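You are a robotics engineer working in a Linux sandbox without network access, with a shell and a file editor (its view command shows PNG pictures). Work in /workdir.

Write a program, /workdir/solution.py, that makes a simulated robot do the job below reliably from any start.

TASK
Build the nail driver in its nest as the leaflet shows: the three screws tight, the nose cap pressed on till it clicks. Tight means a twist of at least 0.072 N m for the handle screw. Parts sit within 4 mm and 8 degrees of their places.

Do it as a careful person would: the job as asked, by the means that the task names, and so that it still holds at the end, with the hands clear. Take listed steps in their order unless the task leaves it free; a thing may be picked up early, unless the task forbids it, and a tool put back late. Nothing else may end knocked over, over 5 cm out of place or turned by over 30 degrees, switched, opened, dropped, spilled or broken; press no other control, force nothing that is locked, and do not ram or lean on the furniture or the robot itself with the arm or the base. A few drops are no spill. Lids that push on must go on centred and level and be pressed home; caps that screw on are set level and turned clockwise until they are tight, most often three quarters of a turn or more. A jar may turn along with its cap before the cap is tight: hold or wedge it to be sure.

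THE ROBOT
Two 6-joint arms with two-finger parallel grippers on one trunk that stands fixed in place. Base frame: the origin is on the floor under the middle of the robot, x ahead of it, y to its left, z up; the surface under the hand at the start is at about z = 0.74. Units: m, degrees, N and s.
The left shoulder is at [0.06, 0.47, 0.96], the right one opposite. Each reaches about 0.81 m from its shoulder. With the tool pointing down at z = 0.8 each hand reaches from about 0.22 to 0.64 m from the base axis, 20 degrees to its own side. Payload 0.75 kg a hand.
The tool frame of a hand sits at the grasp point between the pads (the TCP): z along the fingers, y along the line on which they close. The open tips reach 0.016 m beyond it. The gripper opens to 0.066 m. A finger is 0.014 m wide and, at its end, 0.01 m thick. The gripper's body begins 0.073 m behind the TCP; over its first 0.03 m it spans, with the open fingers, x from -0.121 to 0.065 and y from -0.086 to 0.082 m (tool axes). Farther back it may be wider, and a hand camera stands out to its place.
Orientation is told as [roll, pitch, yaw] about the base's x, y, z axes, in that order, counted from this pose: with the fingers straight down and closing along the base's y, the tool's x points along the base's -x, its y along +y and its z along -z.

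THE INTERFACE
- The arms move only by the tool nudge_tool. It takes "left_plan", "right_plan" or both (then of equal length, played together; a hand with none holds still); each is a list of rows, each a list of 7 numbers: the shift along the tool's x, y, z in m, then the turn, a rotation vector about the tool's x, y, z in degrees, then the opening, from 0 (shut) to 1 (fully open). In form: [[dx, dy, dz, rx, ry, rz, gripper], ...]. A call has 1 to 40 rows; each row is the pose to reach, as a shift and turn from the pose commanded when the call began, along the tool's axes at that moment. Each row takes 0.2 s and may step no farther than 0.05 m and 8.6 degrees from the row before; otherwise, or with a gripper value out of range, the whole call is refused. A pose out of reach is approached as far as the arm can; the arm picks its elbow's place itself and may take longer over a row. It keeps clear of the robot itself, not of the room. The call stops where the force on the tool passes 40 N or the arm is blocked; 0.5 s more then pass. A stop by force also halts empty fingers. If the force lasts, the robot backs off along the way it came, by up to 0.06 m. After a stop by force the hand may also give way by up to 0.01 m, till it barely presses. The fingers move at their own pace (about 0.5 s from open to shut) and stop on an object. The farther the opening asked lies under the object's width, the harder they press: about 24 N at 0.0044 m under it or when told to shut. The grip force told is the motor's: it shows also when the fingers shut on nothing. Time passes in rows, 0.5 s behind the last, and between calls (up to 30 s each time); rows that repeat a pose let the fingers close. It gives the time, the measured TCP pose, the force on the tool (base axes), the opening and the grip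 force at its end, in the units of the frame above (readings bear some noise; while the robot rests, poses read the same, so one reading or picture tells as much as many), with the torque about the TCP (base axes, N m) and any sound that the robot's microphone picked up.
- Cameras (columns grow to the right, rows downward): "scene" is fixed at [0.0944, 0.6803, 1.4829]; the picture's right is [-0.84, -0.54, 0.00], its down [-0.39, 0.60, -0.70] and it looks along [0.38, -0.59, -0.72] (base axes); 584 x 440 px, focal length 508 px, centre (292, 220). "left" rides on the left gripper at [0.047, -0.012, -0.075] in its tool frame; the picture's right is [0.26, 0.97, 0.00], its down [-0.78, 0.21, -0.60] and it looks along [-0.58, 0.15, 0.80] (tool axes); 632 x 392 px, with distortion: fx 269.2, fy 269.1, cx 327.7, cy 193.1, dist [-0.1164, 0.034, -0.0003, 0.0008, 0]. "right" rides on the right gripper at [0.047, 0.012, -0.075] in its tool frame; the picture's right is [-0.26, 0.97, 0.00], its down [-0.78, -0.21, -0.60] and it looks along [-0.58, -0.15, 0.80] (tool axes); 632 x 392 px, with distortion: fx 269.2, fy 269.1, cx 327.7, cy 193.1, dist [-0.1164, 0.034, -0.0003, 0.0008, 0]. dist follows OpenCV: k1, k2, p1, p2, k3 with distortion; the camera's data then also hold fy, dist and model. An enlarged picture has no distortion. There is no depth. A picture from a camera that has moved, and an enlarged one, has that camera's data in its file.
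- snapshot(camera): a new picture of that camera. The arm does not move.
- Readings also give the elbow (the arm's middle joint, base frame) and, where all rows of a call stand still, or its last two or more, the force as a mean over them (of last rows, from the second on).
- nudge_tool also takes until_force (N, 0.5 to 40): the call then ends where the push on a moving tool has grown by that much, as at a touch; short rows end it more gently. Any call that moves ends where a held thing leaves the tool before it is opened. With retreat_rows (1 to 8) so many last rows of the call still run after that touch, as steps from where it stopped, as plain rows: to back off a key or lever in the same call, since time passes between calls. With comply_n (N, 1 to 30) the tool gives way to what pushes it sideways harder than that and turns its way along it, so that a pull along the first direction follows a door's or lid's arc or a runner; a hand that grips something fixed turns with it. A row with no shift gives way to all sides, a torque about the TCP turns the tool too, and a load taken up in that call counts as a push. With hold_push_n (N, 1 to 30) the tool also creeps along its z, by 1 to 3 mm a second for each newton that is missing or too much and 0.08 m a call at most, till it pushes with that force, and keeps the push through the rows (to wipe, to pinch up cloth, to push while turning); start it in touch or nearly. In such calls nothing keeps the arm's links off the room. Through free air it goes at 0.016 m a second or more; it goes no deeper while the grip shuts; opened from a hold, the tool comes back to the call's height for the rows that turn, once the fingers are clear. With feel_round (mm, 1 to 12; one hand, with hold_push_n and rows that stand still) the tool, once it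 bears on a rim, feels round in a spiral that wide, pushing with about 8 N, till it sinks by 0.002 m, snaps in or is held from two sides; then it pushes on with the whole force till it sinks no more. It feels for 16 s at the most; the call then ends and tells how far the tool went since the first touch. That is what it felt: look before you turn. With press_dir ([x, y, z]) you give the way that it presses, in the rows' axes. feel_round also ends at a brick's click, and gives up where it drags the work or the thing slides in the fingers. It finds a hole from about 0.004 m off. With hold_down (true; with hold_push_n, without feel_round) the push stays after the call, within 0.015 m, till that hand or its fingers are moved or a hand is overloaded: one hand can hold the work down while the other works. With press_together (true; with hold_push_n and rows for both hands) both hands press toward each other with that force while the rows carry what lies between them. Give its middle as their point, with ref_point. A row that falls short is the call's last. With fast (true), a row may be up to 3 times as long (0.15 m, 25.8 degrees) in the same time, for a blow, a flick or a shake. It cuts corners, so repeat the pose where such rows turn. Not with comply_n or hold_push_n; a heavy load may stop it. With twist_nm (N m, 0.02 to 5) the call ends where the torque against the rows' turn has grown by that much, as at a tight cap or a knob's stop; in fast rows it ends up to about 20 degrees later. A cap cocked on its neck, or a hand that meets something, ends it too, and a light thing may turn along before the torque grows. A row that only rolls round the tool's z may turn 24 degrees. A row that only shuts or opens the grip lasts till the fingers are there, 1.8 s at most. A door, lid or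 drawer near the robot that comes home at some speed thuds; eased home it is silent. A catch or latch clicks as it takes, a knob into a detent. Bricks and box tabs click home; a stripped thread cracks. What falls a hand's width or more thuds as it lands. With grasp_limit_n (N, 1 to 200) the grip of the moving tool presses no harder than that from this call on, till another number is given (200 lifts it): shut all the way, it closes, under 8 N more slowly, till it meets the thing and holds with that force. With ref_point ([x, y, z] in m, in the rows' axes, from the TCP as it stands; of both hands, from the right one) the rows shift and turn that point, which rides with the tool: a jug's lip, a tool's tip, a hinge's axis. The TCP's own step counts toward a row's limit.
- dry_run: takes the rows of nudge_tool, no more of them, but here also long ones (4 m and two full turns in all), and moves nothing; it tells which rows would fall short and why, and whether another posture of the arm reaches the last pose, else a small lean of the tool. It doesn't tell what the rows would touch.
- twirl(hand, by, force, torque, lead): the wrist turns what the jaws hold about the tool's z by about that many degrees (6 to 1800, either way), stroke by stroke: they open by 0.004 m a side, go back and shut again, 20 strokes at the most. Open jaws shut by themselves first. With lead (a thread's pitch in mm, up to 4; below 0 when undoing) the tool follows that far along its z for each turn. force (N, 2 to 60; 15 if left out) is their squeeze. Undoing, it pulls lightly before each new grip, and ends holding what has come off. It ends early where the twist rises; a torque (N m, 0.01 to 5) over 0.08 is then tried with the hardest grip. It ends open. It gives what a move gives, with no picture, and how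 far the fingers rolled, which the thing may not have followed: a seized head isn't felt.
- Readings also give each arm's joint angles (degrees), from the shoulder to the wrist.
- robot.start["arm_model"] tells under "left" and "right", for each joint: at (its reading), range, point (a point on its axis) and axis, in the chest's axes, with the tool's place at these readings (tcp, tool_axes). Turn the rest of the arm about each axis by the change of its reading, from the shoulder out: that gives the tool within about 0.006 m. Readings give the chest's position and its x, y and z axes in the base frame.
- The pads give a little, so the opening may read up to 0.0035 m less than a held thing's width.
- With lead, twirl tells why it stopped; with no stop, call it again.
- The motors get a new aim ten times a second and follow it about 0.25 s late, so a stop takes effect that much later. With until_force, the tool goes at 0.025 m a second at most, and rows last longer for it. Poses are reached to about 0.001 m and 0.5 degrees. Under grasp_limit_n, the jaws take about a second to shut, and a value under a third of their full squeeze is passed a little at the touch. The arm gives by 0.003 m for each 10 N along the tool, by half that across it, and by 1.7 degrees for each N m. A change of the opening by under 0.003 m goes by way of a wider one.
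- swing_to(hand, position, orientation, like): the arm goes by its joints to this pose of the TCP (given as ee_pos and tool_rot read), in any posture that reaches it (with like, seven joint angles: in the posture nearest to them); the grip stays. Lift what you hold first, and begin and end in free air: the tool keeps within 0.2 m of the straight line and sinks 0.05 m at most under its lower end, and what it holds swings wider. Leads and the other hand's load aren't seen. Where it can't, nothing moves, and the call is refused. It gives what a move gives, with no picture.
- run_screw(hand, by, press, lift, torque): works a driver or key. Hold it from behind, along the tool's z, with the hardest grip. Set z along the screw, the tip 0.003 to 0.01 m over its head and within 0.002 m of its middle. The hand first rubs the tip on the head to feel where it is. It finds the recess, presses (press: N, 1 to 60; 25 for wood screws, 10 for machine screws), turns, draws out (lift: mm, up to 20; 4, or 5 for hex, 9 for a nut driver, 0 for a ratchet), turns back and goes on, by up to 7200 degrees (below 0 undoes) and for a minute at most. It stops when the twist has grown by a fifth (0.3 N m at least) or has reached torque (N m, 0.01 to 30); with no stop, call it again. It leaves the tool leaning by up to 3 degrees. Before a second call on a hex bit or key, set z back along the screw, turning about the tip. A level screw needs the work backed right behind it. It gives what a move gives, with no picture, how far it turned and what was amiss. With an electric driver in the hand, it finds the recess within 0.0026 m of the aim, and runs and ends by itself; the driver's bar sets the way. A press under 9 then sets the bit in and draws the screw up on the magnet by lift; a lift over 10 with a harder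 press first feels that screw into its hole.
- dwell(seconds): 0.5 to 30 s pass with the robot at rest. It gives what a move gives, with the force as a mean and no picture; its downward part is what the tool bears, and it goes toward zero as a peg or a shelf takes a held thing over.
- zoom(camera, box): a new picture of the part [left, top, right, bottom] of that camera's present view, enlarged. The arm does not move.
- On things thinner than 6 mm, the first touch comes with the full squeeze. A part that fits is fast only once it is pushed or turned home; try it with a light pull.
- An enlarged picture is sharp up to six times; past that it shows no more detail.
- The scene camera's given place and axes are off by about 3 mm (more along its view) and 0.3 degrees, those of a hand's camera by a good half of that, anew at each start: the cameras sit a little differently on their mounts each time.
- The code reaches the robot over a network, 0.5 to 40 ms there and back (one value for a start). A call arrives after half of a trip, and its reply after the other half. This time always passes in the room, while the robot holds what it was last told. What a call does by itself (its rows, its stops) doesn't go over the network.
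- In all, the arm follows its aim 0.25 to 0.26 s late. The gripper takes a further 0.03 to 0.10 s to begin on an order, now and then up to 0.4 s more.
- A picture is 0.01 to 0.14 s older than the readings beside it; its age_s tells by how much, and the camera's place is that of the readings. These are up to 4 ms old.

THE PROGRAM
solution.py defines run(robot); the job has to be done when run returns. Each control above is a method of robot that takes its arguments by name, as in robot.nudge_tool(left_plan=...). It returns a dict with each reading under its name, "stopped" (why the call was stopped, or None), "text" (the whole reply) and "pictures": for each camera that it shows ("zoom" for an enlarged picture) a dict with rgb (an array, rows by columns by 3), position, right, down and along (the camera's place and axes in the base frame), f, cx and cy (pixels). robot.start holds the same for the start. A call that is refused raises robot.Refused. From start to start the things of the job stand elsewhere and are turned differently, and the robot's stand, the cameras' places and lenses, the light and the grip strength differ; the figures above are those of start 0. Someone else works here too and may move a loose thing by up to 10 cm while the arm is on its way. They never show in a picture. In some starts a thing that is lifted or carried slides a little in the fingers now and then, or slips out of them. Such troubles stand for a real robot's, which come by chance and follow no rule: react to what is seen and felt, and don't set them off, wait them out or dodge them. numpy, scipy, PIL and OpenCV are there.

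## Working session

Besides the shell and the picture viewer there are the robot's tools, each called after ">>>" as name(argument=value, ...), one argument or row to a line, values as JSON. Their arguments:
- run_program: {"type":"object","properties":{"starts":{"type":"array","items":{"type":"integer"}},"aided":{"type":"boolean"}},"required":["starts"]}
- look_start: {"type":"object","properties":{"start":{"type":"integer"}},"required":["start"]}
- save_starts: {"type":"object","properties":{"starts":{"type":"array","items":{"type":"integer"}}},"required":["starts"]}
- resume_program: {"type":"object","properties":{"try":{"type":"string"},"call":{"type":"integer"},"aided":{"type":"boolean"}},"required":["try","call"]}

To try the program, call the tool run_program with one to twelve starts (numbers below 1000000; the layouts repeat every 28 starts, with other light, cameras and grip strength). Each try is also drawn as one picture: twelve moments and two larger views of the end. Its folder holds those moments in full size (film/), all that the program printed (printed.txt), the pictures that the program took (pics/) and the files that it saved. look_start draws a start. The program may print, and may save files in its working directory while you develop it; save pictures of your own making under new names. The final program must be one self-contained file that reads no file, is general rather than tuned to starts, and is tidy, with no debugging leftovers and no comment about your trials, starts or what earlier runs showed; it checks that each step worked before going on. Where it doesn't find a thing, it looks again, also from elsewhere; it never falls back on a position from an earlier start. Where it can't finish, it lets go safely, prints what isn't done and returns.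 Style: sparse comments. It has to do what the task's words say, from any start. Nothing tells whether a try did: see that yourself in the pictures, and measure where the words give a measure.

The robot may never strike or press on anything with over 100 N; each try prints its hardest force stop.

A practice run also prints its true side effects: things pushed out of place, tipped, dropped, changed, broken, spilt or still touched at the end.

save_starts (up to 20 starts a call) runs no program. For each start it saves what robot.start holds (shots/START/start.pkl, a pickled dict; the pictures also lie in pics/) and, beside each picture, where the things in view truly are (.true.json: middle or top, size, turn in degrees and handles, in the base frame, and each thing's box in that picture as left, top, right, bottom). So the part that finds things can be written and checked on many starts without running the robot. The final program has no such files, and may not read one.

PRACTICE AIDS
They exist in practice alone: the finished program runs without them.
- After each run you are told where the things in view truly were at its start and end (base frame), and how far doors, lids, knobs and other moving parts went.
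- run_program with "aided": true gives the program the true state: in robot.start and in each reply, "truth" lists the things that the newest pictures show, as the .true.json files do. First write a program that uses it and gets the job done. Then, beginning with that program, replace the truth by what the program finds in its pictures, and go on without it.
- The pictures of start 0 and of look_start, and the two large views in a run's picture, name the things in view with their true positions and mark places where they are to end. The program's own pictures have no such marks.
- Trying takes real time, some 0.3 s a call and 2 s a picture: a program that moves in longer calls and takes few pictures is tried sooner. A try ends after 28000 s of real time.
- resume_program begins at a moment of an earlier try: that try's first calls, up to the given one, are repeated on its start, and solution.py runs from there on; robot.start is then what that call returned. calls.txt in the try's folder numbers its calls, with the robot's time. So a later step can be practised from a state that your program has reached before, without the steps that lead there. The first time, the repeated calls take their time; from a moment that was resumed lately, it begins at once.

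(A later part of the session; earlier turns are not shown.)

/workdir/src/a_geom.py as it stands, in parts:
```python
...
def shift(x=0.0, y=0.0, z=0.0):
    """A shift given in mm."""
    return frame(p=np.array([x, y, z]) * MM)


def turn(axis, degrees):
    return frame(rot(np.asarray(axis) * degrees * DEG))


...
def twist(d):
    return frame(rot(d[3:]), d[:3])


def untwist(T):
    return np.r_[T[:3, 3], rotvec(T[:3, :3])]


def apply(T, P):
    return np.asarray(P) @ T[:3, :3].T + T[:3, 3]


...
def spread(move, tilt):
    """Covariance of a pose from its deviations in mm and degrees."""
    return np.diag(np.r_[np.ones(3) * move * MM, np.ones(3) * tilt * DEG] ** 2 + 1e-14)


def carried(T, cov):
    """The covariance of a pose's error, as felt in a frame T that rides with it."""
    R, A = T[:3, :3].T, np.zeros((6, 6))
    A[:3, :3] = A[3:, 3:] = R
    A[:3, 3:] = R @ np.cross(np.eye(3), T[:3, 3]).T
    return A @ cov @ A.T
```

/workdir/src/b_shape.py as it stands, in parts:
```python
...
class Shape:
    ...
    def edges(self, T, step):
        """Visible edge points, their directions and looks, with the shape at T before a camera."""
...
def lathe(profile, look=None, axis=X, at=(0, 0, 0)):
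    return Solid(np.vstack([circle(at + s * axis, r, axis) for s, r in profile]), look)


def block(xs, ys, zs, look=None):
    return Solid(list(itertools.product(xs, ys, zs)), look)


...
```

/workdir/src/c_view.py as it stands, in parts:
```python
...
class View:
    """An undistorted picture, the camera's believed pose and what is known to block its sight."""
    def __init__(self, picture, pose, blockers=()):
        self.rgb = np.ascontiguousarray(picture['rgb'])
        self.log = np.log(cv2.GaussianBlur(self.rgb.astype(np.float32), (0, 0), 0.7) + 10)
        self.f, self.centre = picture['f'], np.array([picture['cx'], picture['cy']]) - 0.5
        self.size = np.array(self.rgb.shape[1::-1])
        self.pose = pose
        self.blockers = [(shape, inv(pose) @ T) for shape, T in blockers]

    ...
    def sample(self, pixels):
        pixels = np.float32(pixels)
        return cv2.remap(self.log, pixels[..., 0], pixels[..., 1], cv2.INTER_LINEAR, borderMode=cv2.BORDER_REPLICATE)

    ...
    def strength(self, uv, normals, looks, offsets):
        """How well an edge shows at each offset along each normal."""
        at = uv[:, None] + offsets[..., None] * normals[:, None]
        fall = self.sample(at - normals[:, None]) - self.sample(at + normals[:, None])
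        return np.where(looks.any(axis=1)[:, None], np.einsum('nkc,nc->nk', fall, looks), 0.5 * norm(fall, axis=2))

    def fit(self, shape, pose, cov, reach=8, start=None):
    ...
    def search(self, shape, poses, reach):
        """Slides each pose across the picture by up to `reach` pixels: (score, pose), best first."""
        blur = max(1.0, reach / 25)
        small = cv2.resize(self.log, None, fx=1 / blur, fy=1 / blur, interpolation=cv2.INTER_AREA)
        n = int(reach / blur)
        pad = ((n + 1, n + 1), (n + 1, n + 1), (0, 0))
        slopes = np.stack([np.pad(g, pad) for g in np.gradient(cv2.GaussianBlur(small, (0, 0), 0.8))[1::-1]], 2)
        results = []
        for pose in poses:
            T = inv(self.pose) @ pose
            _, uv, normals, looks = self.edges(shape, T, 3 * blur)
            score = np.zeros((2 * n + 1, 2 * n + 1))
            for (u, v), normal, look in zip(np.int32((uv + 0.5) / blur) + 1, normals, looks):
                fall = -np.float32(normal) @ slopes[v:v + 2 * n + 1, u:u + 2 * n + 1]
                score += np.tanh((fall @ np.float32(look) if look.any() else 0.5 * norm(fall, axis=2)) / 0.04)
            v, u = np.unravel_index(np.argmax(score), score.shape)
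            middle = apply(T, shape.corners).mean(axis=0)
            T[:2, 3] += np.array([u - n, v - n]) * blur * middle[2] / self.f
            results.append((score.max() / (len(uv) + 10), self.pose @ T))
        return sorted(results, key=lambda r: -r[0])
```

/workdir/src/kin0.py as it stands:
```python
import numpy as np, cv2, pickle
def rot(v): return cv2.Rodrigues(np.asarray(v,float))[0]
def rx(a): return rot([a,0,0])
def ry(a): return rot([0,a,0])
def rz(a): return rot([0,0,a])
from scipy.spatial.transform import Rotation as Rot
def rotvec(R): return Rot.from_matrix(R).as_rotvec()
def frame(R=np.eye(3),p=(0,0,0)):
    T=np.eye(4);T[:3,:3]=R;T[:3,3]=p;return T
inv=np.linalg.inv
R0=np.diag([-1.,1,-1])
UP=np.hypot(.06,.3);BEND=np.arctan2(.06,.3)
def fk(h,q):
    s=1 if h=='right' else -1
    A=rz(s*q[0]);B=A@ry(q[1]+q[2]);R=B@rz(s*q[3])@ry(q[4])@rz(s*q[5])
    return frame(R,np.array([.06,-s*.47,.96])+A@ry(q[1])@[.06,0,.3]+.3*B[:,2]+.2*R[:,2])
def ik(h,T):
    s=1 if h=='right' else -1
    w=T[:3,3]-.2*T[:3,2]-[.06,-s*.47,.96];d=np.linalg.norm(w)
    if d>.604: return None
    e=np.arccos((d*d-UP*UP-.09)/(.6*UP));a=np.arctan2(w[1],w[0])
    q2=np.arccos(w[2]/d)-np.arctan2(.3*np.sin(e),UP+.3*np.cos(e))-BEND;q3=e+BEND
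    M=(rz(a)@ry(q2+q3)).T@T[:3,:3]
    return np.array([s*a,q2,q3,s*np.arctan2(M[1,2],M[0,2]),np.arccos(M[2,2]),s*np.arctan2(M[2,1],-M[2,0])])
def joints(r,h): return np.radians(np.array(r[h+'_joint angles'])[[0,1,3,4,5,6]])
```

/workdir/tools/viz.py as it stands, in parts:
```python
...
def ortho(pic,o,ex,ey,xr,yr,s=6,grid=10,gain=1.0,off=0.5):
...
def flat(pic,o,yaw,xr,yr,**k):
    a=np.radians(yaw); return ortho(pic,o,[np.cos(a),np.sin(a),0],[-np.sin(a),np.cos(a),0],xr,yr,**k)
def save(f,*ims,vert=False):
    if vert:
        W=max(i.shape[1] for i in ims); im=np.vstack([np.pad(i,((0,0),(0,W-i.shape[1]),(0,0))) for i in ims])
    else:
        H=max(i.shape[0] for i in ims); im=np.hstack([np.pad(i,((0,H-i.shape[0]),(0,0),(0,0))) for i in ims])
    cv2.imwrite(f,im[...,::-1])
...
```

View /tmp/m.png

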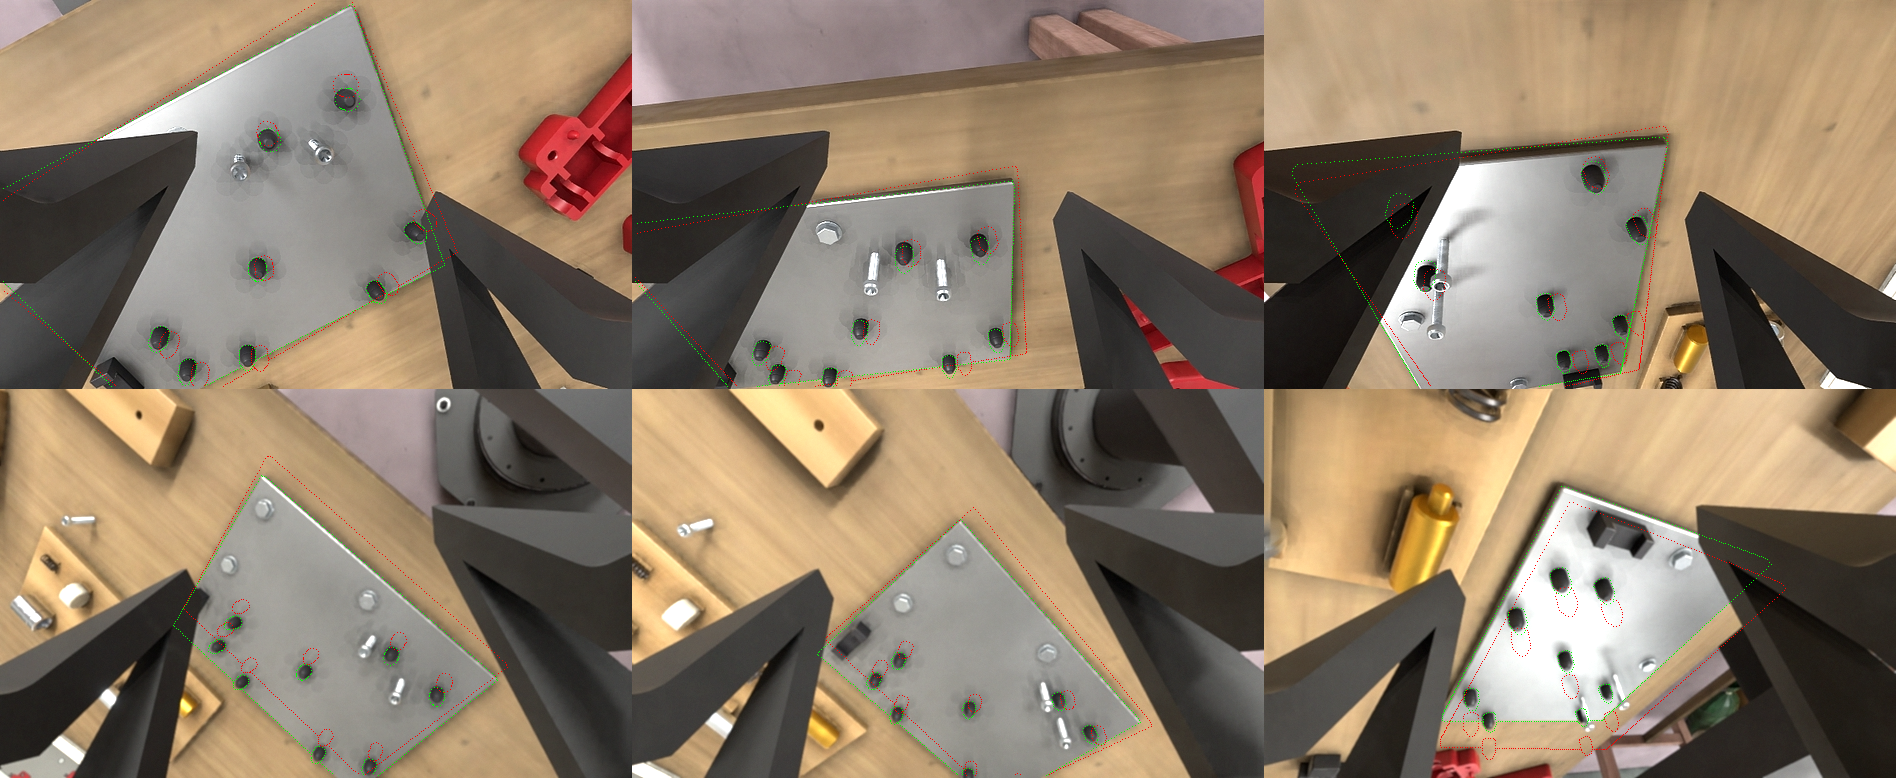

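```bash
cd /workdir && cat > /tmp/a.py <<'E'
import sys; sys.path.insert(0,'/workdir/tools')
from viz import *
from scipy.spatial.transform import Rotation as Rot
R0=np.diag([-1.,1,-1])
ims=[]
for s,h in((6,'left'),(6,'right')):
    r=pickle.load(open(f'shots/{s}/start.pkl','rb'));pic=r['pictures'][h]
    R=Rot.from_euler('xyz',r[h+'_tool_rot'],degrees=True).as_matrix()@R0;p=np.array(r[h+'_ee_pos'])
    print(h,R.T@(pic['position']-p),[ (R.T@pic[k]).round(4) for k in('right','down','along')])
    for sg in(1,-1):
        ims.append(ortho(pic,p+R[:,1]*sg*0.033,R[:,0],-R[:,2],(-45,35),(-25,70),s=5.5,gain=2.5))
save('/tmp/m.png',*ims)
for h in('left','right'):
  A=[]
  for s in range(28):
    r=pickle.load(open(f'shots/{s}/start.pkl','rb'));pic=r['pictures'][h]
    R=Rot.from_euler('xyz',r[h+'_tool_rot'],degrees=True).as_matrix()@R0;p=np.array(r[h+'_ee_pos'])
    A.append(np.r_[R.T@(pic['position']-p),R.T@pic['right'],R.T@pic['down'],R.T@pic['along']])
  print(np.mean(A,0).round(4),np.std(A,0).round(4))
E
python3 /tmp/a.py
```

```text
left [ 0.04607926 -0.01287413 -0.07699882] [array([2.575e-01, 9.662e-01, 7.000e-04]), array([-0.7749,  0.2069, -0.5972]), array([-0.5772,  0.1533,  0.802 ])]
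right [ 0.04787503  0.01261503 -0.07458051] [array([-2.569e-01,  9.663e-01,  1.000e-04]), array([-0.7759, -0.2062, -0.5962]), array([-0.5762, -0.1533,  0.8029])]
[ 4.710e-02 -1.260e-02 -7.550e-02  2.561e-01  9.667e-01  3.000e-04
 -7.757e-01  2.057e-01 -5.966e-01 -5.768e-01  1.525e-01  8.025e-01] [0.0007 0.0009 0.0008 0.0016 0.0004 0.0016 0.001  0.0017 0.0011 0.0011
 0.0015 0.0008]
[ 4.720e-02  1.260e-02 -7.510e-02 -2.564e-01  9.666e-01 -2.000e-04
 -7.756e-01 -2.059e-01 -5.966e-01 -5.767e-01 -1.529e-01  8.025e-01] [0.0011 0.0008 0.0007 0.0016 0.0004 0.0014 0.0008 0.0016 0.0009 0.0009
 0.0014 0.0007]
```

View /tmp/m.png

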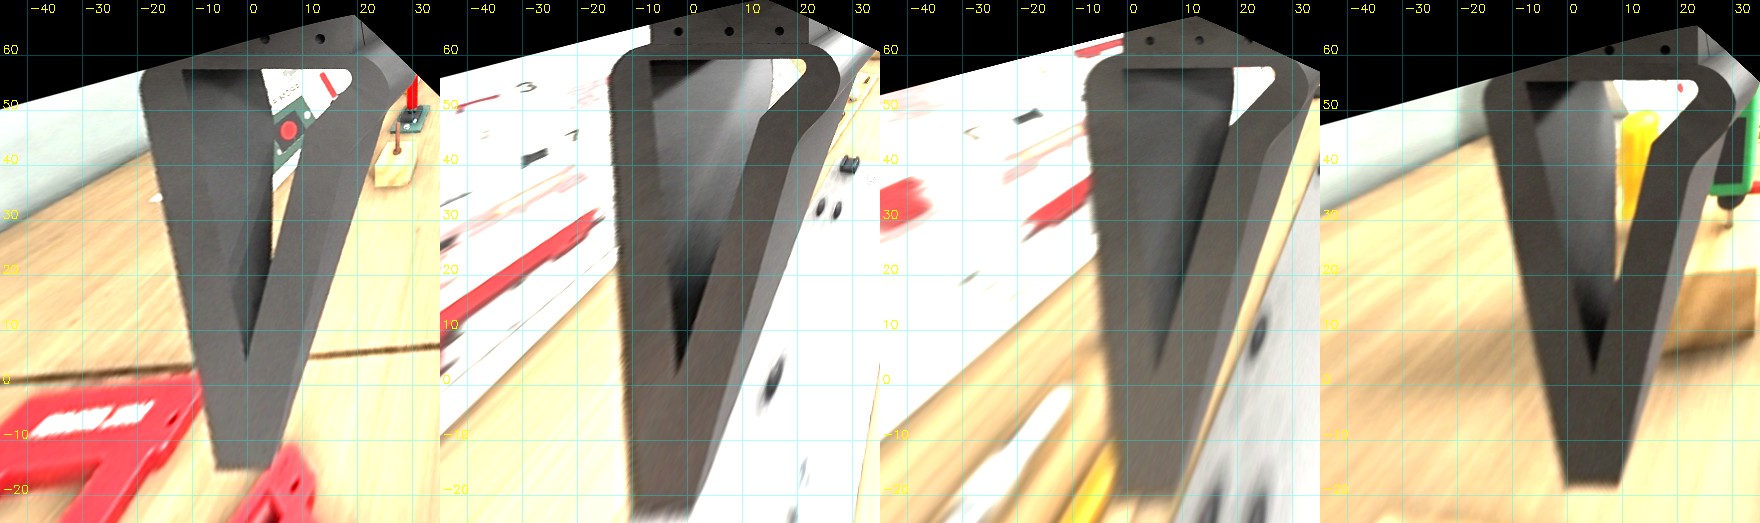

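```bash
cd /workdir && cat > tools/dev.py <<'E'
import sys,time,pickle,glob; sys.path.insert(0,'/workdir/tools'); sys.path.insert(0,'/workdir/src')
from viz import save,grid,ortho
from scipy.spatial import cKDTree
for f in sorted(glob.glob('/workdir/src/[a-y]_*.py')): exec(compile(open(f).read(),f,'exec'))
np.set_printoptions(precision=2,suppress=True,linewidth=200)
U6=np.r_[[MM]*3,[DEG]*3]
def draw(v,shape,pose,col=(0,255,0),im=None,gain=None,gap=3):
    if im is None:
        gain=gain or min(2.5,130/np.median(v.rgb[...,0]))
        im=np.clip(v.rgb*float(gain),0,255).astype(np.uint8)
    _,uv,n,_=v.edges(shape,inv(v.pose)@pose,gap)
    for p in uv: im[int(round(p[1])),int(round(p[0]))]=col
    return im
def campose(p): return frame(Rotation.from_matrix(np.array([p['right'],p['down'],p['along']]).T).as_matrix(),p['position'])
def bundle(make,par,items,rounds=6,sig=2.0,wide=(4,2),fixed=()):
    """items: [view,pose,prior pose,cov,*args]; refines dict par of make(par,*args)"""
    keys=[k for k in par if k not in fixed];par=dict(par);p0=np.array([par[k] for k in keys],float)
    for w in np.geomspace(*wide,rounds):
        A=np.eye(len(keys))/sig**2;b=(p0-[par[k] for k in keys])/sig**2;gs=[];cache={}
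        for it in items:
            v,T,prior,cov=it[:4];a=tuple(it[4:])
            if a not in cache: cache[a]=[make(par,*a)]+[make({**par,k:par[k]+.05},*a) for k in keys]
            S=cache[a][0]
            T,_,g=v.fit(S,prior,cov,w,T);it[1]=T;gs.append(g);C=inv(v.pose)@T
            P,uv,n,looks=v.edges(S,C)
            if len(P)<8: continue
            off=np.arange(-w-1,w+1.01,.25);s=v.strength(uv,n,looks,off)
            k=np.argmax(np.sqrt(np.maximum(s,0))*np.exp(-(off/w/1.5)**2)*(s>=np.roll(s,1,1))*(s>np.roll(s,-1,1)),1);miss=off[k]
            wt=np.clip((s[np.arange(len(k)),k]-.02)/.08,0,1)/(1+(miss/(.5*w))**2)**2/2
            seen=apply(C,P);sl=np.c_[n,-np.sum(n*seen[:,:2],1)/seen[:,2]]*v.f/seen[:,2:]@C[:3,:3];J=np.c_[sl,np.cross(P,sl)]
            def dist(S2):
                _,u2,n2,_=v.edges(S2,C,1.5);d,i=cKDTree(np.c_[u2,8*n2]).query(np.c_[uv,8*n]);return np.where(d<3,np.sum((u2[i]-uv)*n2[i],1),np.nan)
            d0=dist(S);K=np.nan_to_num(np.array([(dist(S2)-d0)/.05 for S2 in cache[a][1:]]).T)
            K=np.clip(K,-2*v.f*MM/seen[:,2:],2*v.f*MM/seen[:,2:])
            W=inv(cov);Ip=W+J.T@(wt[:,None]*J);JK=J.T@(wt[:,None]*K);rp=J.T@(wt*miss)-W@untwist(inv(prior)@T)
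            A+=K.T@(wt[:,None]*K)-JK.T@np.linalg.solve(Ip,JK);b+=K.T@(wt*miss)-JK.T@np.linalg.solve(Ip,rp)
        d=np.clip(np.linalg.solve(A,b),-1,1)
        for k,x in zip(keys,d): par[k]+=x
        print('good %.3f step %.2f'%(np.mean(gs),abs(d).max()))
    print(' '.join('%s=%.2f(%.2f)'%(k,par[k],s) for k,s in zip(keys,np.sqrt(np.diag(inv(A))))))
    return par
E
cat > /tmp/c.py <<'E'
exec(open('/workdir/tools/dev.py').read())
import kin0
def make(p):
    PINS=[(-5.4,0),(p['a'],p['t']),(p['b'],p['t']),(155.4,p['f']),(155.4,-p['f']),(p['c'],-p['t']),(p['g1'],p['gy']),(p['g2'],p['gy'])]
    return Shape([block((p['x0'],p['x1']),(p['y0'],p['y1']),(-p['th'],p['top']),GREY)]+[lathe([(0,p['r']),(p['h1'],p['r']),(p['h2'],p['r2'])],DARK,Z,np.r_[q,0]) for q in PINS])
par=dict(a=30,b=120,t=25.4,f=14.5,c=85,g1=2.6,g2=45.4,gy=-85.5,x0=-16.6,x1=201.4,y0=-121.5,y1=34.5,th=6,top=0,r=5,h1=9,h2=14,r2=2.5)
NEST=make(par);items=[];meta=[]
for s in(0,6):
  H,log,views=pickle.load(open(f'runs/008_start{s}/log.pkl','rb'))
  N=flat(*H,-np.pi/2)
  for h,q,qc,pic,p,r in views:
    v=View(pic,campose(pic));cov=carried(inv(v.pose)@N,spread(15,5))
    res=v.search(NEST,[N@shift(90,-40)@turn(Z,a)@shift(-90,40) for a in(-6,-3,0,3,6)],60)
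    T,c,g=v.fit(NEST,N,cov,12,res[0][1]);T,c,g=v.fit(NEST,N,cov,6,T)
    if g>.4: items.append([v,T,N,cov]);meta.append((s,h,q,qc))
print(len(items))
par=bundle(make,par,items[::2],5)
out=[];NEST=make(par)
for (v,T,N,cov),m in zip(items,meta):
    T,c,g=v.fit(NEST,N,cov,4,T);out.append((*m,inv(v.pose)@T,c,g,N))
pickle.dump(out,open('/tmp/poses.pkl','wb'))
E
time python3 /tmp/c.py
```

```text
95
good 0.624 step 1.00
good 0.751 step 1.00
good 0.784 step 0.80
good 0.788 step 0.51
good 0.790 step 0.35
a=30.06(0.08) b=119.97(0.07) t=25.48(0.04) f=14.48(0.04) c=84.97(0.07) g1=3.63(0.10) g2=46.46(0.08) gy=-85.94(0.07) x0=-17.05(0.09) x1=202.70(0.08) y0=-121.83(0.08) y1=36.36(0.06) th=2.34(0.19) top=-1.14(0.09) r=4.62(0.02) h1=7.08(0.12) h2=11.51(0.16) r2=2.50(0.11)
real	1m33.472s
user	1m24.989s
sys	0m7.904s
```

```bash
cd /workdir && python3 - <<'E'
import re
s=open('src/c_view.py').read()
s=s.replace('''        self.log = np.log(cv2.GaussianBlur(self.rgb.astype(np.float32), (0, 0), 0.7) + 10)
''','''        self.soft = cv2.GaussianBlur(self.rgb.astype(np.float32), (0, 0), 0.7) + 10
''')
s=s.replace("cv2.remap(self.log,","cv2.remap(self.soft,")
s=s.replace('''        fall = self.sample(at - normals[:, None]) - self.sample(at + normals[:, None])
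        return np.where(looks.any(axis=1)[:, None], np.einsum('nkc,nc->nk', fall, looks), 0.5 * norm(fall, axis=2))
''','''        inner, outer = self.sample(at - normals[:, None]), self.sample(at + normals[:, None])
        fall, light = np.log(inner / outer), (inner + outer).sum(axis=2)
        shown = np.where(looks.any(axis=1)[:, None], np.einsum('nkc,nc->nk', fall, looks), 0.5 * norm(fall, axis=2))
        return shown * light / light.mean(axis=1, keepdims=True)
''')
s=s.replace("small = cv2.resize(self.log, None, fx=1 / blur, fy=1 / blur, interpolation=cv2.INTER_AREA)","small = np.log(cv2.resize(self.soft, None, fx=1 / blur, fy=1 / blur, interpolation=cv2.INTER_AREA))")
open('src/c_view.py','w').write(s)
s=open('/tmp/c.py').read()
s=s.replace("g1=2.6,g2=45.4,gy=-85.5,x0=-16.6,x1=201.4,y0=-121.5,y1=34.5,th=6,top=0,r=5,h1=9,h2=14","g1=3.6,g2=46.4,gy=-86,x0=-17,x1=202.7,y0=-121.8,y1=36.3,th=5,top=-.5,r=5,h1=7.5,h2=12")
open('/tmp/c.py','w').write(s)
E
time python3 /tmp/c.py
cat > /tmp/d.py <<'E'
exec(open('/workdir/tools/dev.py').read())
import kin0
from scipy.optimize import least_squares
D=pickle.load(open('/tmp/poses.pkl','rb'))
def mount(h):
    s=1 if h=='right' else -1
    return frame(Rotation.from_matrix(np.array([[-s*.2562,.9666,0],[-.7756,-s*.2058,-.5966],[-.5767,-s*.1527,.8025]]).T).as_matrix(),[.0471,s*.0126,-.0746])
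def grav(h,q):
    sg=1 if h=='right' else -1;T=kin0.fk(h,q);A=kin0.rz(sg*q[0]);B=A@kin0.ry(q[1]+q[2]);z=T[:3,2]
    u=(A@kin0.ry(q[1])@[.2,0,1])@A[:,0];f=B[:,2]@A[:,0];t=z@A[:,0];g=np.cross(z,-Z)
    return np.array([0,.5*u+.35*f+.15*t,.7*f+.3*t,sg*g@B[:,2],g@(B@kin0.rz(sg*q[3]))[:,1],0])
for s in(0,6):
  for h in('left','right'):
    L=[d for d in D if d[0]==s and d[1]==h]
    def res(x,mode,raw=False):
        out=[]
        for _,_,q,qc,C,cov,g,N in L:
            dq=x[:6]*DEG+(x[15:21]*DEG*grav(h,q) if mode>0 else 0)+(x[21:27]*DEG*np.tanh((qc-q+[0,.026,.005,0,0,0])/.002) if mode>1 else 0)
            T=kin0.fk(h,q+dq)@shift(*x[6:9])@twist(np.r_[0,0,0,x[9:12]*DEG])@mount(h)
            if mode>2: T=twist(np.r_[0,0,0,x[27:30]*DEG])@T
            Nw=N@shift(x[12],x[13],x[14])
            e=untwist(inv(T@C)@Nw)
            if raw: out.append(untwist(inv(T)@Nw@inv(C))/U6)
            else: out.append(np.linalg.solve(np.linalg.cholesky(cov*4+carried(C,spread(.4,.08))),e))
        return np.array(out) if raw else np.r_[np.ravel(out),x[:6]/5,x[6:9]/3,x[9:12]/.5,x[12:15]/[1,1,.3],x[15:21]/3,x[21:27]/.5,x[27:]/1]
    for mode in(0,1,2):
        r=least_squares(res,np.zeros(30),args=(mode,),loss='soft_l1');x=r.x
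        e=res(x,mode,True)
        print(s,h,mode,'cost %.0f'%r.cost,'mad',np.median(abs(e),0)*1.48,'| off',x[:6],'cam',x[6:12],'nest',x[12:15],'sag',x[16:20] if mode else '','play',x[21:27] if mode>1 else '')
E
python3 /tmp/d.py
```

```text
93
good 0.757 step 1.00
good 0.775 step 1.00
good 0.786 step 1.00
good 0.792 step 0.63
good 0.794 step 0.20
a=30.05(0.08) b=119.98(0.07) t=25.47(0.04) f=14.48(0.04) c=84.97(0.07) g1=3.62(0.10) g2=46.50(0.08) gy=-85.92(0.07) x0=-16.91(0.09) x1=202.72(0.08) y0=-121.87(0.08) y1=36.14(0.06) th=1.17(0.16) top=-0.94(0.08) r=4.78(0.02) h1=7.05(0.12) h2=11.22(0.12) r2=2.86(0.08)
0 left 0 cost 10 mad [0.4  0.45 0.41 0.1  0.12 0.04] | off [-0.84 -0.29  0.29  1.92  0.46  1.06] cam [-1.62 -0.3   0.59 -0.06 -0.03 -0.01] nest [ 0.59 -0.18 -0.02] sag  play 
0 left 1 cost 9 mad [0.39 0.45 0.45 0.11 0.11 0.05] | off [-0.84 -0.44  0.24  1.91  0.43  1.06] cam [-1.52 -0.29  0.56 -0.06 -0.03 -0.01] nest [ 0.3  -0.36  0.  ] sag [ 0.15  0.22  0.02 -0.07] play 
0 left 2 cost 8 mad [0.38 0.55 0.45 0.09 0.08 0.06] | off [-0.85 -0.59  0.27  1.9   0.4   1.05] cam [-1.63 -0.26  0.75 -0.05 -0.02 -0.01] nest [ 0.26 -0.3   0.  ] sag [ 0.29  0.26  0.06 -0.12] play [ 0.02 -0.02 -0.01  0.02 -0.02 -0.04]
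0 right 0 cost 12 mad [0.61 0.69 0.4  0.14 0.13 0.08] | off [-0.04 -0.06  0.08  0.48 -0.4   1.23] cam [-0.1   0.41 -2.25  0.1   0.09  0.01] nest [-0.77  0.51 -0.04] sag  play 
0 right 1 cost 11 mad [0.56 0.72 0.45 0.12 0.14 0.07] | off [-0.05 -0.31  0.23  0.48 -0.4   1.23] cam [-0.07  0.38 -2.14  0.08  0.1   0.01] nest [-0.4   0.31 -0.02] sag [ 0.24 -0.06  0.08 -0.  ] play 
0 right 2 cost 9 mad [0.62 0.62 0.45 0.13 0.12 0.08] | off [-0.07 -0.19  0.2   0.49 -0.42  1.21] cam [-0.11  0.34 -2.06  0.1   0.09  0.01] nest [-0.34  0.43 -0.02] sag [0.04 0.04 0.01 0.01] play [ 0.    0.   -0.04 -0.02 -0.02 -0.06]
6 left 0 cost 13 mad [0.65 0.73 0.39 0.17 0.13 0.06] | off [-0.05  0.02 -0.33  0.32  0.45  3.88] cam [ 4.14 -1.74 -4.1   0.09 -0.03 -0.03] nest [0.31 0.07 0.09] sag  play 
6 left 1 cost 11 mad [0.56 0.75 0.33 0.15 0.09 0.07] | off [-0.06  0.01 -0.64  0.33  0.42  3.86] cam [ 4.09 -1.75 -3.28  0.09  0.01 -0.03] nest [0.41 0.16 0.01] sag [-0.15  0.57  0.14  0.19] play 
6 left 2 cost 10 mad [0.58 0.65 0.26 0.14 0.08 0.07] | off [-0.07 -0.14 -0.58  0.33  0.4   3.85] cam [ 4.06 -1.77 -3.15  0.08  0.   -0.03] nest [0.25 0.12 0.01] sag [-0.01  0.57  0.13  0.24] play [ 0.01 -0.02 -0.02 -0.02  0.   -0.01]
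6 right 0 cost 27 mad [1.04 1.12 0.56 0.34 0.22 0.19] | off [-1.24 -0.47  0.17  3.32  1.3  -0.92] cam [ 0.35  0.07 -2.64 -0.04 -0.3  -0.01] nest [-0.95 -1.48 -0.04] sag  play 
6 right 1 cost 27 mad [1.07 1.05 0.43 0.34 0.26 0.19] | off [-1.26 -0.61  0.43  3.34  1.31 -0.94] cam [ 0.45  0.08 -3.16 -0.02 -0.33 -0.01] nest [-0.63 -1.59  0.  ] sag [ 0.29 -0.4  -0.15 -0.06] play 
6 right 2 cost 26 mad [1.01 1.07 0.4  0.35 0.24 0.17] | off [-1.27 -0.58  0.43  3.33  1.33 -0.95] cam [ 0.33  0.02 -3.01 -0.03 -0.32 -0.01] nest [-0.82 -1.42  0.  ] sag [ 0.24 -0.45 -0.08 -0.07] play [-0.    0.02  0.03  0.02  0.02 -0.04]
real	1m34.768s
user	1m24.898s
sys	0m9.326s
```

```bash
cd /workdir; ls; ls src tools runs; wc -l src/* tools/*
```

```text
pics
runs
shots
solution.py
src
start0
tools
runs:
003_start1
004_start0
005_start15
005_start20
005_start5
006_start0
007_start0
008_start0
008_start6
009_start0

src:
a_geom.py
b_shape.py
c_view.py
kin0.py

tools:
dev.py
kin.py
mont.py
viz.py
   86 src/a_geom.py
   93 src/b_shape.py
  107 src/c_view.py
   25 src/kin0.py
   41 tools/dev.py
   21 tools/kin.py
   14 tools/mont.py
   36 tools/viz.py
  423 total
```

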